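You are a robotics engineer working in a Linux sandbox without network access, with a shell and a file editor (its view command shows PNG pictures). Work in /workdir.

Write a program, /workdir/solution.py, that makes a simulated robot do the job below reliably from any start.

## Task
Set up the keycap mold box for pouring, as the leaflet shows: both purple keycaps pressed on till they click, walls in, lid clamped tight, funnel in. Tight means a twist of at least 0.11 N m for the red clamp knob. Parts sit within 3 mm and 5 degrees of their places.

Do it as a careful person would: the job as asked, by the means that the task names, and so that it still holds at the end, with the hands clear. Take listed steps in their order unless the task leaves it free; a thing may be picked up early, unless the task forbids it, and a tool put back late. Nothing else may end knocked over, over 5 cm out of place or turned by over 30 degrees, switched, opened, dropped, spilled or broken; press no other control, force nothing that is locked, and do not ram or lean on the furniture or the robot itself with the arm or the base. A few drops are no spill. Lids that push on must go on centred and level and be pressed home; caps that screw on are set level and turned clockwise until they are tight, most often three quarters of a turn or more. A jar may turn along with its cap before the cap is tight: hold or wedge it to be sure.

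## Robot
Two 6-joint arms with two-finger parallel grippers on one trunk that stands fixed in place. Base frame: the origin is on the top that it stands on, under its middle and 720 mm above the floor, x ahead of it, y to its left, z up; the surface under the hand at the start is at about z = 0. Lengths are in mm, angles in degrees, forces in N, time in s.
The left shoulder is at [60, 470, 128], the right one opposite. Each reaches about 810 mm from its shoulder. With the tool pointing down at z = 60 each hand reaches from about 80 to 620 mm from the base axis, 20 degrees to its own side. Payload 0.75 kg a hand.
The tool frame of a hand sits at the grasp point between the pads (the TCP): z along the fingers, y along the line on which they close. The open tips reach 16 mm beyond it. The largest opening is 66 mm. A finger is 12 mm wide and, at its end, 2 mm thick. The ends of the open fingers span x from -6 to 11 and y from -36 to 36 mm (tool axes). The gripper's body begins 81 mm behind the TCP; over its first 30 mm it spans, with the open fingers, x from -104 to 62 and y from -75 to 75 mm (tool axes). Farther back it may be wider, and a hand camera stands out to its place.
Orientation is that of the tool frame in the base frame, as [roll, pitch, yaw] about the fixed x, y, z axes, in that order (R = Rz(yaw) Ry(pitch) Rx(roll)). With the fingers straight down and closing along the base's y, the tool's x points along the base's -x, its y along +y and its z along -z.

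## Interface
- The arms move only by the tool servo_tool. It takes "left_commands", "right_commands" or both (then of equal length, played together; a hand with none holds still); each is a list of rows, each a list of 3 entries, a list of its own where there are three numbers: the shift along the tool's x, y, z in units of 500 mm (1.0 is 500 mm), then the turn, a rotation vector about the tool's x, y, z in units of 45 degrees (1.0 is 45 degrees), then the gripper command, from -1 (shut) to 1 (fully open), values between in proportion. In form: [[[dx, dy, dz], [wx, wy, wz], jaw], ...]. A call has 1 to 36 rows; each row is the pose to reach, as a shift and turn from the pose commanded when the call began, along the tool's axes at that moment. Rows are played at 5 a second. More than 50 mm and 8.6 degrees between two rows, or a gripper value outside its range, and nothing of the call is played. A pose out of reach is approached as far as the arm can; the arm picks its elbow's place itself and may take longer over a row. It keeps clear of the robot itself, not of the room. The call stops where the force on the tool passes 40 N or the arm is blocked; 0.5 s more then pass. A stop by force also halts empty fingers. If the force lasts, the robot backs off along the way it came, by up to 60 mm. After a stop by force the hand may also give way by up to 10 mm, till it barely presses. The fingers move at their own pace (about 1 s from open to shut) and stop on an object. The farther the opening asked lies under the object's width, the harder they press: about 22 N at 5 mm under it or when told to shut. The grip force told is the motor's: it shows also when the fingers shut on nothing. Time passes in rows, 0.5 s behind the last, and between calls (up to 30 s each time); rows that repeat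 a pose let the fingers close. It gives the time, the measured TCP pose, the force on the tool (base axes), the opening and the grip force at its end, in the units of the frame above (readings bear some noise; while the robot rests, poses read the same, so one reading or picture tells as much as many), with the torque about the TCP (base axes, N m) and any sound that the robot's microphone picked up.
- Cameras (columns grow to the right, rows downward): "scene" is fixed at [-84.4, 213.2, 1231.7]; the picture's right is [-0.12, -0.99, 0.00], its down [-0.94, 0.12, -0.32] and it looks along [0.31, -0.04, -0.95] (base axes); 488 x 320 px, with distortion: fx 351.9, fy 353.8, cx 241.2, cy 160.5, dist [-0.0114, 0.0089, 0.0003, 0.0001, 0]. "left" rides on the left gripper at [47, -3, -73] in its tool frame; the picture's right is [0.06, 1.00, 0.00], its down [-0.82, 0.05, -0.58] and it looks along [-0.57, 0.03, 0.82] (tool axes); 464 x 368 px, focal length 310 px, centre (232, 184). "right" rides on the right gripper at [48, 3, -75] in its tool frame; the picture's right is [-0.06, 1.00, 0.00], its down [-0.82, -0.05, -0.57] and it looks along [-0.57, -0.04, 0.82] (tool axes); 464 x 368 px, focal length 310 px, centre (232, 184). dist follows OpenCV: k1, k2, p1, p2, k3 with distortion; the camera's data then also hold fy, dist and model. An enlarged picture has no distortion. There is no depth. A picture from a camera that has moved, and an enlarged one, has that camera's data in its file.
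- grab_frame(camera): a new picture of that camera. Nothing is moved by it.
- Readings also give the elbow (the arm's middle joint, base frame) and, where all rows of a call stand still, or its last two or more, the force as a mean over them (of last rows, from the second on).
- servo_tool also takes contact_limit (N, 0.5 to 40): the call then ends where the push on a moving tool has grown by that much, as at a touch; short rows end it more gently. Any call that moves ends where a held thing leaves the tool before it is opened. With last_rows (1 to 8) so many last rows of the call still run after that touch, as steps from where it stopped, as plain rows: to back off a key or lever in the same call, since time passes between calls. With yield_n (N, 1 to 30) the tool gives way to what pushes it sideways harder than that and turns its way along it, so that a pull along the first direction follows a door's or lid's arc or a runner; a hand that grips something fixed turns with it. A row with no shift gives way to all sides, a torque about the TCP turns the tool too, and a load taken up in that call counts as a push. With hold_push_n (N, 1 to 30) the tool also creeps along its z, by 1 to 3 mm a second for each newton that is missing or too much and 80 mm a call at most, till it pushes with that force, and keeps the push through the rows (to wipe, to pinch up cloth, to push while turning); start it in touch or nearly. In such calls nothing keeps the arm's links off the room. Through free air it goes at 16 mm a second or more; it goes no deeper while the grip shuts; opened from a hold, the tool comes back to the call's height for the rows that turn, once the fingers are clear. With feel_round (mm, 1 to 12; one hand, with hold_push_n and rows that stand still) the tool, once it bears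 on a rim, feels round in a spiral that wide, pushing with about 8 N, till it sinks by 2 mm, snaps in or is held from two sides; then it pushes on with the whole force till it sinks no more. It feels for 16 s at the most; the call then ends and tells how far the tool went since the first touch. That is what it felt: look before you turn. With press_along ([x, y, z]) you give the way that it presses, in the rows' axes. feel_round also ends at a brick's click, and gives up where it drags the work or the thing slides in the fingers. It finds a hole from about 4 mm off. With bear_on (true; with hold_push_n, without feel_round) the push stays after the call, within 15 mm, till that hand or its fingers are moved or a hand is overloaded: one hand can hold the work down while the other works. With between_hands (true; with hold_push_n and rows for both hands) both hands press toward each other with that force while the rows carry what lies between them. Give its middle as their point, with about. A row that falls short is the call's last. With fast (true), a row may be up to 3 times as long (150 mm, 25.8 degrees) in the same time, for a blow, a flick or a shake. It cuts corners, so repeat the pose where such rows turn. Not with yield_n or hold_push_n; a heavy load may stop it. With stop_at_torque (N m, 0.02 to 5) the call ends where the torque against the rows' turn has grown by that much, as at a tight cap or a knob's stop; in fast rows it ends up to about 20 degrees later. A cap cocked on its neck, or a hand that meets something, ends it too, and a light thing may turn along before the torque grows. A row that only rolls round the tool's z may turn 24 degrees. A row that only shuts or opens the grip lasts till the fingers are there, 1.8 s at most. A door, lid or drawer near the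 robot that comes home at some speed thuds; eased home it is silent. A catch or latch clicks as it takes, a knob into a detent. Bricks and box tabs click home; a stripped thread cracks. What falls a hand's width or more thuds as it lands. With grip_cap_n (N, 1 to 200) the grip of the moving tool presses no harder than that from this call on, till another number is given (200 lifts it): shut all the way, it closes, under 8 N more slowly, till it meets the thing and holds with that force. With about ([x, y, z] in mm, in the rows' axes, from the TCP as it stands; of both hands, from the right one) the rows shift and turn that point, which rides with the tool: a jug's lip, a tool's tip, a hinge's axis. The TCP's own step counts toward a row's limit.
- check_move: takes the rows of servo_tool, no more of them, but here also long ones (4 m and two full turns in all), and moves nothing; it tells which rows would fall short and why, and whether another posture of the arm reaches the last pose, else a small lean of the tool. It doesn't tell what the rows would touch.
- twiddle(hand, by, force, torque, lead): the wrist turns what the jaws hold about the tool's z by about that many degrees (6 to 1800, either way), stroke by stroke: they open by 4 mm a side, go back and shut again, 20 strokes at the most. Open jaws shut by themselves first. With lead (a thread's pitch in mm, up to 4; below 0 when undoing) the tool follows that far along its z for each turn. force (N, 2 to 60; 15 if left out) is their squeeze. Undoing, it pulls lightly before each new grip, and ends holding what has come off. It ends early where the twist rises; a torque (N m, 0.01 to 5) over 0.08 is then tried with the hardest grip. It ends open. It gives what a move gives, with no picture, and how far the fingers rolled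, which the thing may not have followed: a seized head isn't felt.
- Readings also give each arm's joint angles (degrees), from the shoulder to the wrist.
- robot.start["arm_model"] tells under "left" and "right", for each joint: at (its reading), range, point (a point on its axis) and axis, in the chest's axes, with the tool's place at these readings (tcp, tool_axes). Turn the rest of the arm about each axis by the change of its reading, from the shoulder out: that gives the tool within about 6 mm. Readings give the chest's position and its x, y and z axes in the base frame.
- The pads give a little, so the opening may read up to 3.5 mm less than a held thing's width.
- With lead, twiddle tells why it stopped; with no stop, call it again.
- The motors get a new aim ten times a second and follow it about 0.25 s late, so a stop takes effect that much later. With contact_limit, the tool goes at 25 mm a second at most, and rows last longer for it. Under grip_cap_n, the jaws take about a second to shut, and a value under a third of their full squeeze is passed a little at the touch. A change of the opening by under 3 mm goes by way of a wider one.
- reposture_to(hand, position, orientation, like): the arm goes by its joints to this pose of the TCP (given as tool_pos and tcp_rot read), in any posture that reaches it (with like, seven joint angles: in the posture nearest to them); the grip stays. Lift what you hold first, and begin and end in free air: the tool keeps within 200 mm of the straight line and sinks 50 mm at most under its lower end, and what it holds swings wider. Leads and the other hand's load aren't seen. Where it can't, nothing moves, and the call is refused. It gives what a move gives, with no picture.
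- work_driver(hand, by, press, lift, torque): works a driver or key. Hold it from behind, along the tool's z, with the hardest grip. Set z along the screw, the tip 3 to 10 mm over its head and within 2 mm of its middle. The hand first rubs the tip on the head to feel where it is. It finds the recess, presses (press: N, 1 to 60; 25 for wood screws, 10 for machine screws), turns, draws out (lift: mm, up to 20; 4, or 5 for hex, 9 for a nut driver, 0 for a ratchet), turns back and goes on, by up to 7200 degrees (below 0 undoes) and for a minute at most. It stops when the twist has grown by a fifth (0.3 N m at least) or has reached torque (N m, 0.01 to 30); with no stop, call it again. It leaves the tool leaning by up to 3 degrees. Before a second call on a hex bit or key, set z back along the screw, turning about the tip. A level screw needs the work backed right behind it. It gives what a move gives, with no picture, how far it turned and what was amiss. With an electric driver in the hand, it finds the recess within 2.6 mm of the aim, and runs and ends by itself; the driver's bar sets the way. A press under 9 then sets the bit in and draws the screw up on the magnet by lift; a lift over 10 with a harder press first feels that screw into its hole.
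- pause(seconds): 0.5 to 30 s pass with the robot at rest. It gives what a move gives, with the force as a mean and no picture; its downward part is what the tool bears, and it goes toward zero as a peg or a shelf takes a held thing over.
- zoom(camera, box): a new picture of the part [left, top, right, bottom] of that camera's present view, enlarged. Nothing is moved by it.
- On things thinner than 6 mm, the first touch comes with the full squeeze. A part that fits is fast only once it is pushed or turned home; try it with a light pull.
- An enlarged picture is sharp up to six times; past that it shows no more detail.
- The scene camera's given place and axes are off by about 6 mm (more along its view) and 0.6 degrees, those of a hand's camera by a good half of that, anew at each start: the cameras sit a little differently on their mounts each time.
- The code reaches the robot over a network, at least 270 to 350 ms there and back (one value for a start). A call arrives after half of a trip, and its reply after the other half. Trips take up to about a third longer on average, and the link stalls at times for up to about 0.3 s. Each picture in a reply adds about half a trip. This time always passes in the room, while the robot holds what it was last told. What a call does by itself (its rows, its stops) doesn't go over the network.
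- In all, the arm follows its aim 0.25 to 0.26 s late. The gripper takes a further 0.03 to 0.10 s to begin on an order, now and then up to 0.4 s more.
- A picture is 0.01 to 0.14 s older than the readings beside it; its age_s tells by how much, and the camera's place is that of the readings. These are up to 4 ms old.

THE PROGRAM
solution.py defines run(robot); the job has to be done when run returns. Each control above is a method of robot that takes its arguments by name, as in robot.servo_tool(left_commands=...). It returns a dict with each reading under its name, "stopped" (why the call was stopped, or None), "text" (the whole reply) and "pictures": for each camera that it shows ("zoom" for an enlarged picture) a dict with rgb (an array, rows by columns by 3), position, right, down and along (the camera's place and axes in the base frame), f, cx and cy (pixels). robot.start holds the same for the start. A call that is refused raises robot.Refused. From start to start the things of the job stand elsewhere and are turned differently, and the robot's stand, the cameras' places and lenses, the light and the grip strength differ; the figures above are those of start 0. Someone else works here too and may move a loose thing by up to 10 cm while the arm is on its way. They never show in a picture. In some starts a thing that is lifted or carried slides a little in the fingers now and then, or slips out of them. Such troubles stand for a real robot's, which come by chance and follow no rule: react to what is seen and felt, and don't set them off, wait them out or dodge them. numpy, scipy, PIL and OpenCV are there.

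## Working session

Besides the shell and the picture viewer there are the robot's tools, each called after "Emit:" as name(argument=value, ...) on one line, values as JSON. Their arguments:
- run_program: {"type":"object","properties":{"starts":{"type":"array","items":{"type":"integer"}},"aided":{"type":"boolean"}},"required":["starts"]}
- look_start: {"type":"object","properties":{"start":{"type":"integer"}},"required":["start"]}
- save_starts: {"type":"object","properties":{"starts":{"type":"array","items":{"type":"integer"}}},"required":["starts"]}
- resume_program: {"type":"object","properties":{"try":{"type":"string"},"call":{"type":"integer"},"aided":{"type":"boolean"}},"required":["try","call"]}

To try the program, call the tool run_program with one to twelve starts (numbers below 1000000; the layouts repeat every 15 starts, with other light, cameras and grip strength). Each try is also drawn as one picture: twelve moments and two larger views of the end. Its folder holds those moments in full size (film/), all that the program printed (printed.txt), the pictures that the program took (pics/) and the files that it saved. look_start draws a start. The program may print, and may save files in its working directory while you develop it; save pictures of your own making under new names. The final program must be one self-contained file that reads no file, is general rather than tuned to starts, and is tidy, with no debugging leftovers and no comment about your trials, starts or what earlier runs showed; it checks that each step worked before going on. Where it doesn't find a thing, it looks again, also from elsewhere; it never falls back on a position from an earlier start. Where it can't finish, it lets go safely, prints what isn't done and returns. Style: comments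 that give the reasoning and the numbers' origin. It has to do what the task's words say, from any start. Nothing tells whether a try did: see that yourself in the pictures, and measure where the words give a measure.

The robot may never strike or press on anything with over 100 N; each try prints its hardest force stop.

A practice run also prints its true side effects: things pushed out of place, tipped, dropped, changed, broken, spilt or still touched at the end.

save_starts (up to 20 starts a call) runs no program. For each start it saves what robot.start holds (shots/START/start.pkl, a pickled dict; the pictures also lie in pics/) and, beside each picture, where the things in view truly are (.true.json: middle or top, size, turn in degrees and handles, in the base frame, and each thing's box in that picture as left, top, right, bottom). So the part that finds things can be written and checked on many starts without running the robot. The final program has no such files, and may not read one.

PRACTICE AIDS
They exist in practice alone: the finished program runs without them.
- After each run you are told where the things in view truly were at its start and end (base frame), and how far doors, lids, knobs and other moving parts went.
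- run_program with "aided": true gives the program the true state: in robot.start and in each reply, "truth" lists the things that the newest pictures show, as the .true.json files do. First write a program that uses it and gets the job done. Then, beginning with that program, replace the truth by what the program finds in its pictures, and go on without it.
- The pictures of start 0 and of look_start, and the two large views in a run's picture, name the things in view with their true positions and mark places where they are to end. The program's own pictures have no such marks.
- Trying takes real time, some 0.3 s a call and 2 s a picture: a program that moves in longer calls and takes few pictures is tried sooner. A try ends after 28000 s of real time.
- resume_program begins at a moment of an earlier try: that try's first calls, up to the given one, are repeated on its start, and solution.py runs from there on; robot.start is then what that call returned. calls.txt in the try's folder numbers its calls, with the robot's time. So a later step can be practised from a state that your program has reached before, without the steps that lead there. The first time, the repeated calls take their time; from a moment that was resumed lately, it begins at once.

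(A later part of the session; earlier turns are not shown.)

```bash
cd /workdir/dev && cat p0_head.py p1_geometry.py p2_shape.py p3_models.py
```

```text
import collections
import copy
import functools
import itertools

import cv2
import numpy as np
from scipy.optimize import least_squares
from scipy.spatial import ConvexHull
from scipy.spatial.transform import Rotation
# ======================================================================================
# Poses: 4 x 4 matrices, lengths in mm, angles in degrees unless a name says otherwise
# ======================================================================================

EX, EY, EZ = np.eye(3)


def pose(R=None, p=(0, 0, 0)):
    T = np.eye(4)
    if R is not None:
        T[:3, :3] = R
    T[:3, 3] = p
    return T


def shift(x=0.0, y=0.0, z=0.0):
    return pose(p=(x, y, z))


def turn(axis, degrees):
    return pose(cv2.Rodrigues(unit(axis) * np.radians(degrees))[0])


def inv(T):
    return pose(T[:3, :3].T, -T[:3, :3].T @ T[:3, 3])


def apply(T, points):
    return np.asarray(points, float) @ T[:3, :3].T + T[:3, 3]


def unit(v):
    v = np.asarray(v, float)
    return v / np.maximum(np.linalg.norm(v, axis=-1, keepdims=True), 1e-12)


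def norm(v):
    return float(np.linalg.norm(v))


def rotvec(R):
    """The rotation vector of a matrix, in radians."""
    return Rotation.from_matrix(R[:3, :3]).as_rotvec()


def nudge(T, step):
    """T shifted by step[:3] and turned about its own origin by step[3:] (outer axes, radians)."""
    return pose(cv2.Rodrigues(np.array(step[3:], float))[0] @ T[:3, :3], T[:3, 3] + step[:3])


def difference(A, B):
    """The step with nudge(B, step) == A."""
    return np.r_[A[:3, 3] - B[:3, 3], rotvec(A[:3, :3] @ B[:3, :3].T)]


def apart(A, B):
    """The distance and the angle between two poses."""
    d = difference(A, B)
    return norm(d[:3]), np.degrees(norm(d[3:]))


def angle(a, b):
    return float(np.degrees(np.arccos(np.clip(unit(a) @ unit(b), -1, 1))))


def heading(v):
    return float(np.degrees(np.arctan2(v[1], v[0])))


def wrap(degrees, period=360.0):
    return (degrees + period / 2) % period - period / 2


def swing(a, b):
    """The shortest turn that takes direction a to direction b."""
    axis = np.cross(unit(a), unit(b))
    if norm(axis) < 1e-9:
        axis = np.cross(a, EX if abs(unit(a)[0]) < 0.9 else EY)
    return turn(axis, angle(a, b))


def line(A, B, length=30.0, degrees=5.0):
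    """Poses from just after A up to B, on a straight line and no farther apart than asked."""
    distance, turned = apart(A, B)
    count = int(max(1, np.ceil(distance / length), np.ceil(turned / degrees)))
    step = difference(B, A)
    return [nudge(A, step * k / count) for k in range(1, count + 1)]


def flat(T):
    """A pose laid flat on the table: only its x, y and heading are kept."""
    return shift(*T[:2, 3]) @ turn(EZ, heading(T[:3, 0]))


def tilt(T):
    """How far a pose's z axis is from upright."""
    return angle(T[:3, 2], EZ)
# ======================================================================================
# Shapes: the edges that a picture of a thing shows, and the solids that hide them
# ======================================================================================


def rectangle(half_x, half_y, z, at=(0, 0)):
    return [(at[0] + sx * half_x, at[1] + sy * half_y, z) for sx, sy in ((1, -1), (1, 1), (-1, 1), (-1, -1))]


class Shape:
    """Points on a thing's edges and round faces, and convex solids that stand for its body.

    An edge point is a row: place, tangent, the normals of its two faces, bevel radius, tone.
    The tone tells whether the thing is brighter (1) or darker (-1) than what lies round it.
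    """

    def __init__(self, step=1.5, least=2, rough=0.2):
        self.step, self.least = step, least     # the points' spacing, and how many a short edge should have
        self.rough = rough                  # how far the real thing's edges may be from these
        self.edges = np.zeros((0, 14))
        self.rounds = np.zeros((0, 7))      # axis x, axis y, radius, z, normal (out, up), tone
        self.solids = []                    # planes n.x <= d, as rows (n, d)
        self.hulls = []                     # the corners of each solid

    def edge(self, a, b, n1, n2, bevel=0.0, tone=0):
        a, b = np.array(a, float), np.array(b, float)
        count = max(2, min(self.least, int(4 * norm(b - a))), int(round(norm(b - a) / self.step)))
        along = (np.arange(count)[:, None] + 0.5) / count
        rest = np.tile(np.r_[unit(b - a), unit(n1), unit(n2), bevel, tone], (count, 1))
        self.edges = np.vstack([self.edges, np.c_[a + along * (b - a), rest]])

    def solid(self, points):
        hull = ConvexHull(points)
        planes = np.unique(hull.equations.round(6), axis=0)
        self.solids.append(planes * [1, 1, 1, -1])
        self.hulls.append(np.asarray(points, float)[hull.vertices])

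    @property
    def corners(self):
        return np.vstack(self.hulls)

    def block(self, low, high):
        self.solid(np.array(list(itertools.product(*zip(low, high))), float))

    def prism(self, *outlines, bevel=0.0, tone=0, convex=True):
        """A body through outlines, from its foot up. They run anticlockwise seen from above."""
        rings = np.array(outlines, float)
        sides = unit(np.cross(np.roll(rings[:-1], -1, 1) - rings[:-1], np.diff(rings, axis=0)))
        faces = np.concatenate([0 * rings[:1] - EZ, sides, 0 * rings[:1] + EZ])
        for level, i in np.ndindex(rings.shape[:2]):
            j = (i + 1) % rings.shape[1]
            self.edge(rings[level, i], rings[level, j], faces[level, i], faces[level + 1, i], bevel, tone)
            if level and np.cross(faces[level, i], faces[level, j])[2] > 0:     # an outer corner
                self.edge(rings[level - 1, j], rings[level, j], faces[level, i], faces[level, j], bevel, tone)
        if convex:
            self.solid(rings.reshape(-1, 3))

    def box(self, half_x, half_y, z0, z1, at=(0, 0), bevel=0.0, tone=0):
        self.prism(*(rectangle(half_x - bevel, half_y - bevel, z, at) for z in (z0 + bevel, z1 - bevel)),
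                   bevel=bevel, tone=tone)

    def ring(self, radius, z, n1, n2, at=(0, 0), tone=0):
        """A circular edge; its faces' normals are given as (outward, upward)."""
        count = max(10, int(2 * np.pi * radius / self.step))
        a = 2 * np.pi * (np.arange(count) + 0.5) / count
        out = np.c_[np.cos(a), np.sin(a), 0 * a]
        rows = np.c_[out * radius + [at[0], at[1], z], np.cross(EZ, out),
                     unit(out * n1[0] + EZ * n1[1]), unit(out * n2[0] + EZ * n2[1]),
                     0 * a, 0 * a + tone]
        self.edges = np.vstack([self.edges, rows])

    def lathe(self, profile, at=(0, 0), tone=0, solid=True):
        """A round face from its (radius, z) profile, bottom up. Only its outline shows."""
        profile = np.array(profile, float)
        for a, b in zip(profile, profile[1:]):
            count = max(1, int(round(norm(b - a) / self.step)))
            normal = unit([b[1] - a[1], a[0] - b[0]])
            rows = [np.r_[at, a + (b - a) * (k + 0.5) / count, normal, tone] for k in range(count)]
            self.rounds = np.vstack([self.rounds, rows])
        if solid:
            around = np.radians(np.arange(0, 360, 30))
            self.solid(np.array([(at[0] + r * np.cos(t), at[1] + r * np.sin(t), z)
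                                 for r, z in profile for t in around]))

    def add(self, other, T):
        """Take in another shape, which stands upright at pose T."""
        edges, rounds = other.edges.copy(), other.rounds.copy()
        edges[:, :12] = (edges[:, :12].reshape(-1, 3) @ T[:3, :3].T).reshape(-1, 12)
        edges[:, :3] += T[:3, 3]
        rounds[:, :2] = rounds[:, :2] @ T[:2, :2].T + T[:2, 3]
        rounds[:, 3] += T[2, 3]
        self.edges, self.rounds = np.vstack([self.edges, edges]), np.vstack([self.rounds, rounds])
        for planes in other.solids:
            normals = planes[:, :3] @ T[:3, :3].T
            self.solids.append(np.c_[normals, planes[:, 3] + normals @ T[:3, 3]])
        self.hulls += [apply(T, hull) for hull in other.hulls]

    def gaps(self, points):
        """About how far each point is from the solids; below zero inside."""
        return np.min([(points @ planes[:, :3].T - planes[:, 3]).max(1) for planes in self.solids], axis=0)

    def distance(self, points, far=40.0):
        """About how far the nearest of the points is from the solids, up to `far`."""
        corners = self.corners
        points = points[np.all((points > corners.min(0) - far) & (points < corners.max(0) + far), axis=1)]
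        return min(far, self.gaps(points).min()) if len(points) else far

    def outline(self, eye):
        """Edge points that face an eye: place, tangent, outward way, tone, whether on the outline,
        and whether their face is seen at a grazing angle."""
        e = self.edges
        view = unit(eye - e[:, :3])
        f1, f2 = np.sum(e[:, 6:9] * view, 1), np.sum(e[:, 9:12] * view, 1)
        keep = (np.maximum(f1, f2) > 0.02) & (np.abs(np.sum(e[:, 3:6] * view, 1)) < 0.97)
        e, view, rim = e[keep], view[keep], (np.minimum(f1, f2) <= 0.02)[keep]
        grazed = np.maximum(f1, f2)[keep] < 0.45
        middle = unit(e[:, 6:9] + e[:, 9:12])
        out = unit(np.cross(e[:, 3:6], view))
        out *= np.where(np.sum(out * middle, 1) < 0, -1, 1)[:, None]
        places = e[:, :3] + e[:, 12:13] * np.where(rim[:, None], out, middle)
        parts = [(places, e[:, 3:6], out, e[:, 13] * rim, rim, grazed)]

        # A round face's outline lies where its normal is square to the line of sight.
        r = self.rounds
        to_eye = eye[:2] - r[:, :2]
        cosine = ((r[:, 4] * r[:, 2] + r[:, 5] * (r[:, 3] - eye[2]))
                  / (r[:, 4] * np.linalg.norm(to_eye, axis=1) + 1e-9))
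        keep = np.abs(cosine) < 0.995
        r, to_eye, cosine = r[keep], to_eye[keep], cosine[keep]
        for sign in (1, -1):
            a = np.arctan2(to_eye[:, 1], to_eye[:, 0]) + sign * np.arccos(cosine)
            radial = np.c_[np.cos(a), np.sin(a), 0 * a]
            places = np.c_[r[:, :2], r[:, 3]] + radial * r[:, 2:3]
            out = radial * r[:, 4:5] + EZ * r[:, 5:6]
            parts.append((places, unit(np.cross(out, eye - places)), out, r[:, 6], r[:, 2] > 0, r[:, 2] > 0))
        return [np.concatenate(column) for column in zip(*parts)]

    def hides(self, points, eye, margin=-0.1):
        """Which points lie behind or inside a solid (grown by margin), seen from eye."""
        hidden = np.zeros(len(points), bool)
        rays = eye - points
        for planes in self.solids:
            room = planes[:, 3] + margin - points @ planes[:, :3].T
            rate = rays @ planes[:, :3].T
            cut = room / np.where(np.abs(rate) < 1e-9, 1e-9, rate)
            enter = np.where(rate < -1e-9, cut, 0).max(1)
            leave = np.where(rate >= -1e-9, cut, 1).min(1)
            hidden |= np.maximum(enter, 0) < np.minimum(leave, 1)
        return hidden
# ======================================================================================
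# The kit and the hand. Sizes were measured by fitting these shapes to enlarged pictures.
# A thing's origin is the middle of its underside, x along its length, z up.
# ======================================================================================

PLATE_TOP, PEDESTAL_TOP, POST_TOP, STUD_TOP = 14.0, 17.6, 47.0, 66.0
STUD_X, STEM_X = 68.0, 15.0
WALL_HEIGHT, LID_THICKNESS, KNOB_HEIGHT, FUNNEL_HEIGHT = 34.0, 6.0, 14.0, 42.0
BOARD_TOP, RAIL_TOP, BOARD_HALF = 7.0, 15.0, np.array([300.0, 110.0])
RAILS = np.array([203.0, 40.0])     # the middle between the lid's two rails, on the board


def base_shape():
    s = Shape(1.2)
    s.box(81, 44.7, 1.4, PLATE_TOP, bevel=1.3)
    x0, x1, x2, x3 = 36.2, 41.05, 47.0, 51.8    # each post is an L round a small pillar,
    y0, y1, y2, y3 = 16.15, 21.0, 27.0, 31.85   # with a slot 6 wide on two sides of it
    for a in (1, -1):
        s.box(6.4, 6.4, PLATE_TOP - 0.3, PEDESTAL_TOP, at=(a * STEM_X, 0), bevel=0.3, tone=1)
        stud = (a * STUD_X, 0)
        s.lathe([(2.95, PLATE_TOP), (2.95, STUD_TOP - 1)], at=stud)
        s.ring(1.95, STUD_TOP, (0, 1), (1, 1), at=stud)
        s.ring(2.95, STUD_TOP - 1, (1, 0), (1, 1), at=stud)
        s.ring(2.95, PLATE_TOP, (1, 0), (0, -1), at=stud)
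        for b in (1, -1):
            for plan in ([(x3, y3), (x0, y3), (x0, y2), (x1, y2), (x1, y1), (x2, y1), (x2, y0), (x3, y0)],
                         [(x0, y0), (x1, y0), (x1, y1), (x0, y1)]):
                plan = [(a * x, b * y) for x, y in plan][::a * b]
                s.prism([(x, y, PLATE_TOP) for x, y in plan], [(x, y, POST_TOP) for x, y in plan],
                        tone=-1, convex=False)
            for xa, xb, ya, yb in ((x0, x1, y0, y1), (x0, x3, y2, y3), (x2, x3, y0, y3), (x1, x3, y1, y3)):
                s.block((a * xa, b * ya, PLATE_TOP), (a * xb, b * yb, POST_TOP))
    return s


def keycap_shape():
    s = Shape(0.5)
    s.prism(rectangle(8.95, 8.95, 0), rectangle(7.65, 7.65, 8.4))
    s.ring(6.15, 8.4, (1, 0.3), (0, -1))
    slopes = np.radians([0, 22.5, 45, 67.5, 89])
    s.lathe(np.c_[6.15 * np.cos(slopes), 8.4 + 6.35 * np.sin(slopes)])
    return s


def wall_shape(length):
    s = Shape(2.0, least=20)
    s.prism(rectangle(length / 2, 2.5, 0), rectangle(length / 2, 2.5, WALL_HEIGHT - 1.2),
            rectangle(length / 2 - 1.2, 1.3, WALL_HEIGHT))
    return s


def lid_shape():
    s = Shape(1.0)
    s.box(79.4, 28.2, 0, LID_THICKNESS, bevel=0.3)
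    for x, radius in ((STUD_X, 3.3), (-STUD_X, 3.3), (30, 1.4), (-30, 1.4), (0, 6.65)):
        s.ring(radius, LID_THICKNESS, (0, 1), (-1, 0), at=(x, 0))
    return s


def knob_shape():
    s = Shape(0.6, rough=0.5)       # its side is fluted
    s.lathe([(12.65, 1.8), (12.65, KNOB_HEIGHT - 0.6)])
    s.block((-7, -7, 0), (7, 7, 1.8))       # the collar that it stands on
    s.ring(12.6, 1.8, (1, 0), (0, -1))
    s.ring(12.5, KNOB_HEIGHT, (1, 0), (0, 1))
    s.ring(3.4, KNOB_HEIGHT, (0, 1), (-1, 0))
    return s


def funnel_shape():
    s = Shape(0.8)
    s.lathe([(5.2, 0), (5.2, 11)])
    s.lathe([(12, 11), (12, 13), (21, 30), (21, FUNNEL_HEIGHT)], solid=False)
    section = [(4.2, 11), (12, 11), (12, 13), (21, 30), (21, FUNNEL_HEIGHT), (20.3, FUNNEL_HEIGHT), (4.2, 15)]
    for start in range(0, 360, 30):         # the bowl is hollow, so it is made of wedges
        s.solid(np.array([apply(turn(EZ, start + side), (r, 0, z)) for side in (0, 30) for r, z in section]))
    s.ring(5.2, 0, (1, 0), (0, -1))
    s.ring(12, 11, (1, 0), (0, -1))
    s.ring(4, 15, (-1, 0), (-1, 1))
    s.ring(21, 30, (1, 0), (1, -0.5))
    s.ring(21, FUNNEL_HEIGHT, (1, 0), (0, 1))
    s.ring(19.5, FUNNEL_HEIGHT, (0, 1), (-1, 0))
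    return s


def board_shape():
    """The kit's board, with the walls' two racks, the lid's two rails and the funnel's ring."""
    s = Shape(3.0)
    s.box(*BOARD_HALF, 0, BOARD_TOP)
    for y in (5, 60):
        for side in (1, -1):
            s.box(81, 3.5, BOARD_TOP, 17, at=(-197, y + 6.5 * side))
    for x in (-42, 42):
        s.box(4, 40, BOARD_TOP, RAIL_TOP, at=RAILS + (x, 0))
    s.lathe([(17, BOARD_TOP), (17, 21)], at=(263, -60))
    s.ring(17, 21, (1, 0), (0, 1), at=(263, -60))
    return s


def leaflet_shape():
    """A sheet that leans back on its stand, facing -y: its outline, its grid and its dark last panel."""
    s = Shape(4.0)
    face = shift(y=-96) @ turn(EX, 62)
    strokes = [((x, 0), (x, 302)) for x in (-210, 210)] + [((-210, y), (210, y)) for y in (0, 302)]
    strokes += [((x, 9), (x, 275)) for x in (-201, -67, 67, 201)] + [((-201, y), (201, y)) for y in (9, 98, 186, 275)]
    strokes += [((x, 12), (x, 82)) for x in (73, 196)] + [((73, y), (196, y)) for y in (12, 82)]
    for a, b in strokes:
        s.edge(apply(face, (*a, 0)), apply(face, (*b, 0)), face[:3, 2], face[:3, 2])
    s.solid(np.array([(x, y, z) for x in (-210, 210) for y, z in ((-95, 0), (47, 266), (97, 0))], float))
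    return s


def trunk_shape():
    """The robot's mast, which leans back, and the feet of its arms, in the base frame."""
    s = Shape()
    s.lathe([(55, 0), (55, 60)])
    s.lathe([(38, 60), (38, 110)])
    s.solid(np.array([apply(turn(EZ, a), (26, 0, 0)) + end
                      for a in range(0, 360, 45) for end in ((0, 0, 90), (-170, 0, 560))]))
    for y in (470, -470):
        s.lathe([(104, 0), (104, 19)], at=(60, y))
        s.lathe([(76, 19), (76, 190)], at=(60, y))
    return s


OPEN = 66.0
# A finger from its tip back: z, least and most x, and its inner and outer face beyond the jaws' gap.
FINGER = [(16, -1.8, 8.0, 0.0, 1.8), (-40, -22.4, 19.6, 5.7, 26.4), (-48, -26, 28.5, 5.4, 42), (-81, -32, 28.5, 5.4, 42)]
TIP_X, TIP_Z = 3.1, 16.0


@functools.lru_cache(maxsize=None)
def hand_shape(opening):
    """The hand in its tool frame, with those edges of the fingers that its own camera sees sharply."""
    s = Shape(0.7)
    for side in (1, -1):
        def at(x, beyond, z):
            return x, side * (opening / 2 + beyond), z
        s.edge(at(7.93, -0.03, 16), at(-1.72, -0.06, 16), EZ, -side * EY, tone=-1)
        s.edge(at(-1.72, -0.06, 16), at(-18.67, 4.68, -30), (-1, 0, 0.3), -side * EY, tone=-1)
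        s.edge(at(8.1, 1.76, 16), at(14.29, 15.41, -15), (1, 0, 0.2), (-0.2, side, 0.4), tone=-1)
        for pair in zip(FINGER, FINGER[1:]):
            s.solid(np.array([at(x, beyond, row[0]) for row in pair for x in row[1:3] for beyond in row[3:]]))
    return s


@functools.lru_cache(maxsize=None)
def finger_points(opening):
    """Points along the fingers' edges, closest together at the tips."""
    z, *bounds = np.array(FINGER, float)[::-1].T
    points = []
    for level in [*range(16, -24, -2), *range(-24, -81, -4)]:
        x0, x1, inner, outer = (np.interp(level, z, bound) for bound in bounds)
        points += itertools.product(np.linspace(x0, x1, 5 if level == TIP_Z else 2),
                                    [side * (opening / 2 + beyond) for side in (1, -1) for beyond in (inner, outer)], [level])
    return np.array(points, float)


# The gripper's body as the task gives it, continued up to the wrist, and room for the camera.
BODY_POINTS = np.array([*itertools.product(np.linspace(-104, 62, 12), np.linspace(-75, 75, 11), [-81]),
                        *itertools.product(np.linspace(-104, 62, 6), np.linspace(-75, 75, 6), [-111]),
                        *itertools.product(np.linspace(-60, 60, 4), np.linspace(-60, 60, 4), [-160, -220]),
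                        *itertools.product([35, 60], [-15, 15], [-68])], float)
```

```bash
cd /workdir/dev && cat p4_fit.py p4a_kinds.py p4b_find.py
```

```text
# ======================================================================================
# Pictures, and fitting a shape's edges to them
# ======================================================================================


class Picture:
    """A picture with its camera's pose (x right, y down, z along the view) and lens."""

    def __init__(self, data, camera=None):
        self.rgb = np.ascontiguousarray(data["rgb"][:, :, :3])
        self.f = float(data["f"])
        # The given centre counts from the picture's corner, array indices from a pixel's middle.
        self.centre = np.array([data["cx"], data["cy"]], float) - 0.5
        self.size = np.array(self.rgb.shape[1::-1])
        self.camera = given_camera(data) if camera is None else camera
        self.arm = None                     # the arm whose camera took it
        self.blockers = []                  # (shape, pose) of the robot's parts that may stand in front
        self.smooth = cv2.GaussianBlur(self.rgb.astype(np.float32), (0, 0), 0.8)

    @property
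    def eye(self):
        return self.camera[:3, 3]

    def seen_from(self, frame):
        """The same picture, with its camera and blockers given in another frame."""
        other = copy.copy(self)
        other.camera = inv(frame) @ self.camera
        other.blockers = [(shape, inv(frame) @ T) for shape, T in self.blockers]
        return other

    def project(self, points):
        c = apply(inv(self.camera), points)
        return c[..., :2] / np.maximum(c[..., 2:], 1.0) * self.f + self.centre

    def ray(self, pixel):
        pixel = np.asarray(pixel, float)
        flat = (pixel - self.centre) / self.f
        return unit(np.concatenate([flat, np.ones_like(flat[..., :1])], -1)) @ self.camera[:3, :3].T

    def on_level(self, pixel, z):
        """Where the ray through a pixel meets the height z."""
        ray = self.ray(pixel)
        return self.eye + ray * (z - self.eye[2]) / np.minimum(ray[..., 2:], -1e-3)

    def slide(self, T, z):
        """A pose shifted along the line of sight, which the picture hardly tells, to the height z."""
        return pose(T[:3, :3], self.on_level(self.project(T[:3, 3]), z))

    def scale(self, point):
        """Pixels per mm at a point."""
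        return self.f / max((np.asarray(point) - self.eye) @ self.camera[:3, 2], 1.0)

    def shows(self, points, border=2, others=()):
        """Which points are inside the frame and not behind the fingers or the other things."""
        points = np.atleast_2d(points)
        pixels = self.project(points)
        seen = np.all((pixels > border) & (pixels < self.size - 1 - border), axis=1)
        for shape, T, margin in [(s, T, 0.7) for s, T in self.blockers] + [(s, T, 0.3) for s, T in others]:
            back = inv(T)
            seen[seen] = ~shape.hides(apply(back, points[seen]), apply(back, self.eye), margin)
        return seen

    def silhouette(self, things, window=None):
        """Which pixels the solids of these (shape, pose) cover, in a window (left, top, right, bottom)."""
        left, top, right, bottom = (0, 0, *self.size) if window is None else window
        mask = np.zeros((bottom - top, right - left), np.uint8)
        for shape, T in things:
            for hull in shape.hulls:
                pixels = np.clip(self.project(apply(T, hull)) - (left, top), -3e4, 3e4)
                cv2.fillConvexPoly(mask, cv2.convexHull(np.round(8 * pixels).astype(np.int32)), 1, shift=3)
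        return mask > 0

    def colours(self, pixels):
        xy = np.asarray(pixels, np.float32)
        flat = xy.reshape(len(xy), -1, 2)
        found = cv2.remap(self.smooth, flat, None, cv2.INTER_LINEAR, borderMode=cv2.BORDER_REPLICATE)
        return found.reshape(xy.shape[:-1] + (3,))


def given_camera(data):
    axes = np.c_[data["right"], data["down"], data["along"]]
    return pose(Rotation.from_matrix(axes).as_matrix(), data["position"])


Paint = collections.namedtuple("Paint", "hue span saturation")


def paint_score(colours, paint):
    """From 0 to 1, how well colours match a paint. Brightness is left out, as the light differs."""
    red, green, blue = np.moveaxis(np.asarray(colours, np.float32), -1, 0)
    high, low = np.maximum(np.maximum(red, green), blue), np.minimum(np.minimum(red, green), blue)
    hue = np.degrees(np.arctan2(3 ** 0.5 * (green - blue), 2 * red - green - blue))
    return (np.clip(2 - np.abs(wrap(hue - paint.hue)) / paint.span, 0, 1)
            * np.clip(((high - low) / (high + 10) - paint.saturation) / 0.15 + 0.5, 0, 1))


Edges = collections.namedtuple("Edges", "places pixels across tones rim grazed")


def visible_edges(shape, T, picture, others=(), plain=False):
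    """The shape's edge points that the picture shows, with their pixels and the outward way across them.

    On a thing of one plain colour, an edge with more of the thing behind it counts as an inner one.
    """
    eye = apply(inv(T), picture.eye)
    places, tangents, outs, tones, rim, grazed = shape.outline(eye)
    keep = picture.shows(apply(T, places), others=others)
    keep[keep] = ~shape.hides(places[keep] + 0.05 * outs[keep], eye)
    places, tangents, outs, tones, rim, grazed = (column[keep] for column in (places, tangents, outs, tones, rim, grazed))
    if plain:
        rim = rim & ~shape.hides(2 * (places + 0.6 * outs) - eye, eye)
    pixels = picture.project(apply(T, places))
    along = unit(picture.project(apply(T, places + 0.1 * tangents)) - pixels)
    across = np.c_[-along[:, 1], along[:, 0]]
    outward = picture.project(apply(T, places + 0.1 * outs)) - pixels
    across *= np.where(np.sum(across * outward, 1) < 0, -1, 1)[:, None]
    return Edges(places, pixels, across, tones, rim, grazed)


def edge_candidates(picture, edges, reach, paint, count=4):
    """The clearest steps of colour on a line across each edge point: offsets (px) and merits."""
    _, pixels, across, tones, rim, grazed = edges
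    reach = int(np.ceil(reach)) + 1
    offsets = np.arange(-reach - 1, reach + 2)
    along = np.c_[-across[:, 1], across[:, 0]]
    line = pixels[:, None] + offsets[None, :, None] * across[:, None]
    colours = sum(picture.colours(line + k * along[:, None]) for k in (-1.2, 0, 1.2)) / 3
    change = (colours[:, 2:] - colours[:, :-2]) / 2
    strength = np.linalg.norm(change, axis=2)
    # Steps are judged against the local brightness, so that black on dark grey counts too.
    contrast = strength / (25 + colours[:, 1:-1].mean(2))
    merit = np.clip((contrast - 0.012) / 0.08, 0, 1) ** 0.7
    merit *= np.where(change.sum(2) * tones[:, None] > 0, 0.15, 1.0)
    if paint is not None:
        # On the outline of a coloured part its colour has to end; a shadow's edge is no good. But
        # the parts are glossy: at a grazing angle a face mirrors the bench and loses its colour.
        own = np.pad(paint_score(colours, paint), ((0, 0), (2, 2)), "edge")
        inside, outside = own[:, :-6], own[:, 6:]
        ends = np.maximum(2 * (inside - outside), 0.5 * grazed[:, None] * (1 - outside))
        merit *= np.clip(np.where(rim[:, None], ends, 0.6 * np.maximum(inside, outside)), 0.05, 1)
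    left, middle, right = strength[:, :-2], strength[:, 1:-1], strength[:, 2:]
    merit = np.where((middle > left) & (middle >= right), merit[:, 1:-1], 0)
    exact = offsets[2:-2] + 0.5 * (left - right) / np.minimum(left - 2 * middle + right, -1e-6)
    best = np.argsort(-merit, axis=1)[:, :count]
    merit = np.take_along_axis(merit, best, 1)
    return np.where(merit > 0, np.take_along_axis(exact, best, 1), 1e3), merit


Fit = collections.namedtuple("Fit", "pose score count weight")


def best_of(fits):
    """The best fit. Of two that score alike, the one that explains more edges is the likelier."""
    return max(fits, key=lambda found: found.score * found.count ** 0.25)


def fit(shape, start, picture, reach, spread=(30, 30, 30, 20, 20, 20), paint=None, others=()):
    """Move a shape from `start` till its edges lie on those of the picture.

    reach is how far off (mm) the edges may be at first. `spread` (mm and degrees, outer axes)
    tells how far the pose may be from `start`. The score is the share of edge points that found
    their edge, and `weight` is the inverse covariance of the pose.
    """
    T = start.copy()
    stiffness = np.diag(1 / np.r_[spread[:3], np.radians(spread[3:])] ** 2)
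    scale = picture.scale(T[:3, 3])
    # An edge is found to about a pixel, but in an enlarged picture the shape's own errors show.
    tolerance = np.clip(shape.rough * scale, 1.3, 12 * shape.rough)
    last = max(2.5, tolerance)
    stages = [reach * scale * 0.55 ** k for k in range(12) if reach * scale * 0.55 ** k > last]
    for pixel_reach in np.minimum(stages + [last, last], 80):
        edges = visible_edges(shape, T, picture, others, paint is not None)
        places, pixels, across = edges[:3]
        if len(places) < 12:
            return Fit(T, 0.0, len(places), stiffness)
        offsets, merit = edge_candidates(picture, edges, pixel_reach, paint)
        # Neighbouring points err alike, so eight count as one. Inner edges are rounded and
        # shaded, so they count less than the outline.
        trust = np.where(edges.rim, 1.0, 0.4) / 8
        for sigma in np.array([0.6, 0.5, 0.4, 0.3]) * pixel_reach:
            points = apply(T, places)
            now = picture.project(points)
            miss = offsets - np.sum((now - pixels) * across, 1)[:, None]
            belief = merit * np.exp(-0.5 * (miss / sigma) ** 2)
            belief /= belief.sum(1, keepdims=True) + 0.15
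            depth = (points - picture.eye) @ picture.camera[:3, 2]
            flat = np.sum((now - picture.centre) * across, 1)
            slope = np.c_[picture.f * across, -flat] / depth[:, None] @ picture.camera[:3, :3].T
            J = np.c_[slope, np.cross(points - T[:3, 3], slope)]
            weight = stiffness + J.T @ (J * (trust * belief.sum(1))[:, None]) / sigma ** 2
            pull = stiffness @ difference(start, T) + J.T @ (trust * np.sum(belief * miss, 1)) / sigma ** 2
            T = nudge(T, np.linalg.solve(weight, pull))
    hits = np.any((np.abs(miss) < tolerance) & (merit > 0.15), axis=1)
    return Fit(T, float(trust @ hits / trust.sum()), len(places), weight)
# ======================================================================================
# The kinds of parts: how each looks, may lie and may be held, and where it goes
# ======================================================================================

Rest = collections.namedtuple("Rest", "attitude period")            # a way to lie; it repeats every `period` of yaw
Grasp = collections.namedtuple("Grasp", "pose width cost direct")   # the tool's pose in the part's frame


def grasps(point, width, bites, leans, closing=EY, approach=-EZ, direct=True, price=0.0):
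    """Grasps whose fingertips end a bite beyond a point. A lean below zero lowers the camera's side.

    Only direct ones are fit for putting the part in; the others serve to set a fallen part upright.
    """
    found = []
    for lean, bite in itertools.product(leans, bites):
        along = apply(turn(closing, lean), approach)
        tool = pose(np.c_[np.cross(closing, along), closing, along], point) @ shift(-TIP_X, 0, bite - TIP_Z)
        cost = price + ((abs(lean) / 15) ** 1.5 if direct else 3) + 0.6 * (bites[0] - bite)
        found.append(Grasp(tool, width, cost, direct))
    return found


class Kind:
    """`twins` are the turns that leave a part the same. `entry` is how far above its place it first
    meets what it goes into, and `seat` how far above its place pressing alone brings it."""

    def __init__(self, name, shape, paint, twins, rests, holds, places, entry, seat=0.0):
        self.name, self.shape, self.paint, self.grasps = name, shape, paint, holds
        self.places, self.entry, self.seat = places, entry, seat
        self.rests = [Rest(*rest) for rest in rests]
        self.twins = [turn(EZ, 360 * k / twins) for k in range(twins)]
        self.round = twins > 4
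        corners = shape.corners
        self.middle = (corners.min(0) + corners.max(0)) / 2
        self.radius = np.linalg.norm(corners - self.middle, axis=1).max()

    def attitudes(self, rest, step):
        return [turn(EZ, yaw) @ rest.attitude for yaw in range(0, rest.period, step)]

    def levelled(self, T):
        """The resting attitude that is nearest to a pose."""
        if self.round:
            attitudes = [turn(EZ, heading(T[:3, 2]) + 90) @ rest.attitude for rest in self.rests]
            return min(attitudes, key=lambda attitude: angle(attitude[:3, 2], T[:3, 2]))
        ups = [T[:3, :3] @ (rest.attitude @ twin)[2, :3] for rest in self.rests for twin in self.twins]
        return swing(max(ups, key=lambda up: up[2]), EZ) @ pose(T[:3, :3])

    def resting(self, attitude, point):
        """The pose of a part that rests at the height of a point, with its middle over it."""
        lowest = apply(attitude, self.shape.corners)[:, 2].min() - self.shape.corners[:, 2].min()
        return shift(*(point - np.r_[apply(attitude, self.middle)[:2], lowest])) @ attitude


UPRIGHT = np.eye(4)
LEANS = (-36, -24, -12, 0, 12, 24, 36)
STEEP = (-84, -66, -48, 48, 66, 84)
LID_LEVEL = PLATE_TOP + WALL_HEIGHT
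LID_TOP = LID_LEVEL + LID_THICKNESS
SLOT_DEPTH = POST_TOP - PLATE_TOP


def wall_grasps(length, off_middle):
    return grasps((-off_middle, 0, 25), 5, (3, 1), LEANS)


# The angles of the rests are those at which two points of the shape touch the table.
KEYCAP = Kind("keycap", keycap_shape(), Paint(272, 18, 0.22), 4,
              [(UPRIGHT, 90), (turn(EX, 98.8), 360), (turn(EX, 126.5), 360)],
              grasps((0, 0, 5), 16.5, (2.5, 1, -0.5), LEANS) + grasps((0, 0, 5), 16.5, (2.5, 0), STEEP, direct=False)
              + [grasp for x in (4, -4) for grasp in grasps((x, 0, 5), 16.5, (1.5,), LEANS[1:-1], price=2.5)],
              [shift(x, 0, 18.5) for x in (STEM_X, -STEM_X)], 4)
# The long wall is held 8 mm off its middle, so that the hand's camera sees both its ends.
LONG_WALL = Kind("long wall", wall_shape(81), Paint(163, 16, 0.22), 2, [(UPRIGHT, 180), (turn(EX, 90), 360)],
                 wall_grasps(81, 8), [shift(0, y, PLATE_TOP) for y in (24, -24)], SLOT_DEPTH)
SHORT_WALL = Kind("short wall", wall_shape(41), Paint(22, 5.5, 0.58), 2, [(UPRIGHT, 180), (turn(EX, 90), 360)],
                  wall_grasps(41, 0), [shift(x, 0, PLATE_TOP) @ turn(EZ, 90) for x in (44, -44)], SLOT_DEPTH)
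LID = Kind("lid", lid_shape(), None, 2, [(UPRIGHT, 180)],
           grasps((0, 0, 3), 56.4, (2, 0.5, -1), LEANS),
           [shift(z=LID_LEVEL)], STUD_TOP - LID_LEVEL)
# A knob slips half way over its stud before its thread catches.
KNOB = Kind("knob", knob_shape(), Paint(2, 7, 0.38), 24, [(UPRIGHT, 1), (turn(EX, 90), 180)],
            grasps((0, 0, 7), 25.5, (3, 1), LEANS) + grasps((0, 0, 7), 25.5, (3,), STEEP, direct=False),
            [shift(x, 0, LID_TOP) for x in (STUD_X, -STUD_X)], STUD_TOP - LID_TOP, seat=6.0)
FUNNEL = Kind("funnel", funnel_shape(), Paint(44, 7, 0.52), 24, [(UPRIGHT, 1), (turn(EX, 63), 360)],
              grasps((0, 0, 36.5), 42, (4,), (-48, *LEANS, 48)) + grasps((0, 0, 36.5), 42, (4,), STEEP, direct=False),
              [shift(z=LID_TOP - 11)], 11)
KINDS = [KEYCAP, LONG_WALL, SHORT_WALL, LID, KNOB, FUNNEL]      # in the leaflet's order
# ======================================================================================
# Finding things whose place isn't known
# ======================================================================================


def edge_maps(picture, blur):
    """For eight directions, where the picture has a clear edge across that direction, give or take `blur` px."""
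    image = cv2.GaussianBlur(picture.smooth, (0, 0), max(0.25 * blur, 0.3))
    dx, dy = (cv2.Sobel(image, cv2.CV_32F, a, 1 - a, scale=1 / 8) for a in (1, 0))
    xx, xy, yy = (dx * dx).sum(2), (dx * dy).sum(2), (dy * dy).sum(2)
    direction = 0.5 * np.arctan2(2 * xy, xx - yy)
    contrast = np.sqrt(xx + yy) / (25 + image.mean(2)) * np.hypot(1, 0.3 * blur)
    merit = np.clip((contrast - 0.008) / 0.04, 0, 1)
    merit[cv2.dilate(picture.silhouette(picture.blockers).astype(np.uint8), np.ones((9, 9))) > 0] = 0
    size = 2 * int(0.6 * blur) + 1
    maps = []
    for k in range(8):
        near = cv2.dilate(merit * np.cos(direction - np.float32(k * np.pi / 8)) ** 16, np.ones((size, size)))
        near = cv2.GaussianBlur(near, (0, 0), 0.4 * blur)
        # In a cluttered part of the picture there are edges everywhere, so they tell less.
        maps.append(near - 0.6 * cv2.blur(near, (6 * size + 1,) * 2))
    return np.pad(np.array(maps), ((0, 0), (1, 1), (1, 1)))


def search(shape, picture, around, span, turns, step, others=(), tries=5):
    """Find a shape that stands up to `span` (x, y) from a pose, turned by one of `turns` about the vertical."""
    centre = around[:3, 3]
    grid = np.array([(x, y, 0) for x in np.arange(-span[0], span[0] + 1, step)
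                     for y in np.arange(-span[1], span[1] + 1, step)])
    maps = edge_maps(picture, max(step * picture.scale(centre), 2.0))
    moved = (grid @ picture.camera[:3, :3]).astype(np.float32)
    guesses = []
    for degrees in turns:
        T = nudge(around, np.r_[0, 0, 0, 0, 0, np.radians(degrees)])
        eye = apply(inv(T), picture.eye)
        places, tangents, outs, _, rim, _ = shape.outline(eye)
        keep = np.flatnonzero(~shape.hides(places + 0.05 * outs, eye) & (rim | (rim.mean() < 0.2)))
        keep = keep[::1 + len(keep) // 130]
        points = apply(T, places[keep])
        along = picture.project(apply(T, places[keep] + tangents[keep])) - picture.project(points)
        bins = np.round(np.arctan2(along[:, 0], -along[:, 1]) * 8 / np.pi).astype(int) % 8
        c = apply(inv(picture.camera), points).astype(np.float32)[None] + moved[:, None]
        pixels = c[..., :2] * (picture.f / np.maximum(c[..., 2:], 1)) + (picture.centre + 1.5).astype(np.float32)
        pixels = np.clip(pixels, 0, picture.size + 1).astype(np.int32)
        scores = maps[bins, pixels[..., 1], pixels[..., 0]].mean(1)
        guesses += [(scores[i], shift(*grid[i]) @ T) for i in np.argsort(-scores)[:20]]
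    starts = []
    for _, T in sorted(guesses, key=lambda guess: -guess[0]):
        if len(starts) < tries and all(apart(T, other)[0] > 2.5 * step or apart(T, other)[1] > 12 for other in starts):
            starts.append(T)
    return best_of(fit(shape, T, picture, 1.5 * step, spread=(15, 15, 8, 3, 3, 6), others=others) for T in starts)


def track(shape, T, picture, others=()):
    """Find the mold or the lid near a pose, or as far from it as someone may have moved it.

    Slid along its length, either still scores up to 0.7 by its long edges, so only a high score ends the search.
    """
    best = fit(shape, T, picture, 7, (8, 8, 8, 5, 5, 6), others=others)
    for enough, span, turns, step in ((0.9, 30, range(-12, 13, 4), 3), (0.75, 130, range(-90, 90, 5), 5)):
        if best.score < enough:
            best = best_of([best, search(shape, picture, T, (span, span), turns, step, others)])
    return best


def on_ray(kind, attitude, picture, pixel, level):
    """The pose of a part that rests in this attitude at a level, with its middle seen at a pixel."""
    T = kind.resting(attitude, level * EZ)
    return shift(*picture.on_level(pixel, apply(T, kind.middle)[2])[:2]) @ T


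def match_blob(kind, picture, blob, level, others):
    """The fit of a part to a blob of its colour, scored by its edges and by how well it covers the blob."""
    rows, columns = np.nonzero(blob)
    size = int(kind.radius * picture.scale(picture.on_level((columns[0], rows[0]), level)))
    left, top, right, bottom = window = np.clip(
        [columns.min() - size, rows.min() - size, columns.max() + size, rows.max() + size], 0, np.tile(picture.size, 2))
    free = ~picture.silhouette(picture.blockers, window)
    blob = cv2.morphologyEx(blob[top:bottom, left:right].astype(np.uint8), cv2.MORPH_CLOSE, np.ones((1 + size // 2,) * 2)) > 0

    def covered(T):
        return picture.silhouette([(kind.shape, T)], window) & free

    def centre(mask):
        return np.argwhere(mask).sum(0)[::-1] / max(mask.sum(), 1) + (left, top)

    def overlap(T):
        """Most parts stand upright, so other poses count a little less."""
        mask = covered(T)
        return (mask & blob).sum() / (mask | blob).sum() * np.interp(tilt(T), (8, 50), (1.0, 0.9))

    def centred(attitude):
        first = on_ray(kind, attitude, picture, centre(blob), level)
        return on_ray(kind, attitude, picture, 2 * centre(blob) - centre(covered(first)), level)

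    starts = []
    resting = [kind.attitudes(rest, 15) for rest in kind.rests]
    leaning = [attitude @ turn(axis, 22) for attitude in resting[0] for axis in (EX, -EX, EY, -EY)]     # on the board's edge
    for attitudes in resting + [leaning]:
        starts += sorted(((overlap(T), T) for T in map(centred, attitudes)), key=lambda start: -start[0])[:4]
    most = max(share for share, _ in starts)
    fits = [fit(kind.shape, T, picture, 0.15 * kind.radius + 1.5, (10, 10, 4, 8, 8, 15), kind.paint, others)
            for share, T in starts if share >= 0.75 * most]
    return best_of(found._replace(score=found.score * overlap(found.pose)) for found in fits)


def spot(kind, picture, level_at, others=(), ignored=()):
    """Find the parts of one kind by their colour and shape. Gives a list of fits.

    level_at tells how high a part seen at a pixel lies. What the `ignored` things cover is left out.
    """
    masked = cv2.dilate(picture.silhouette(ignored).astype(np.uint8), np.ones((7, 7))) > 0
    mask = (paint_score(picture.smooth, kind.paint) > 0.5) & ~picture.silhouette(picture.blockers) & ~masked
    mask = cv2.morphologyEx(mask.astype(np.uint8), cv2.MORPH_OPEN, np.ones((2, 2)))
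    count, labels, boxes, centres = cv2.connectedComponentsWithStats(mask)
    found = []
    for label in range(1, count):
        _, _, width, height, area = boxes[label]
        size = kind.radius * picture.scale(picture.on_level(centres[label], 15))
        left, top, right, bottom = np.maximum(np.r_[centres[label] - 5 * size, centres[label] + 5 * size], 0).astype(int)
        # A part covers 1 to 3 times its radius squared, and comes twice at the most. Far more of its
        # colour round it is cloth or the like; a blob far too small is a speck or a glint.
        if (size > 4 and area > 0.15 * size ** 2 and mask[top:bottom, left:right].sum() < 7.5 * size ** 2
                and 0.6 * size < max(width, height) < 3.5 * size):
            found.append(match_blob(kind, picture, labels == label, level_at(centres[label]), others))
    return found
```

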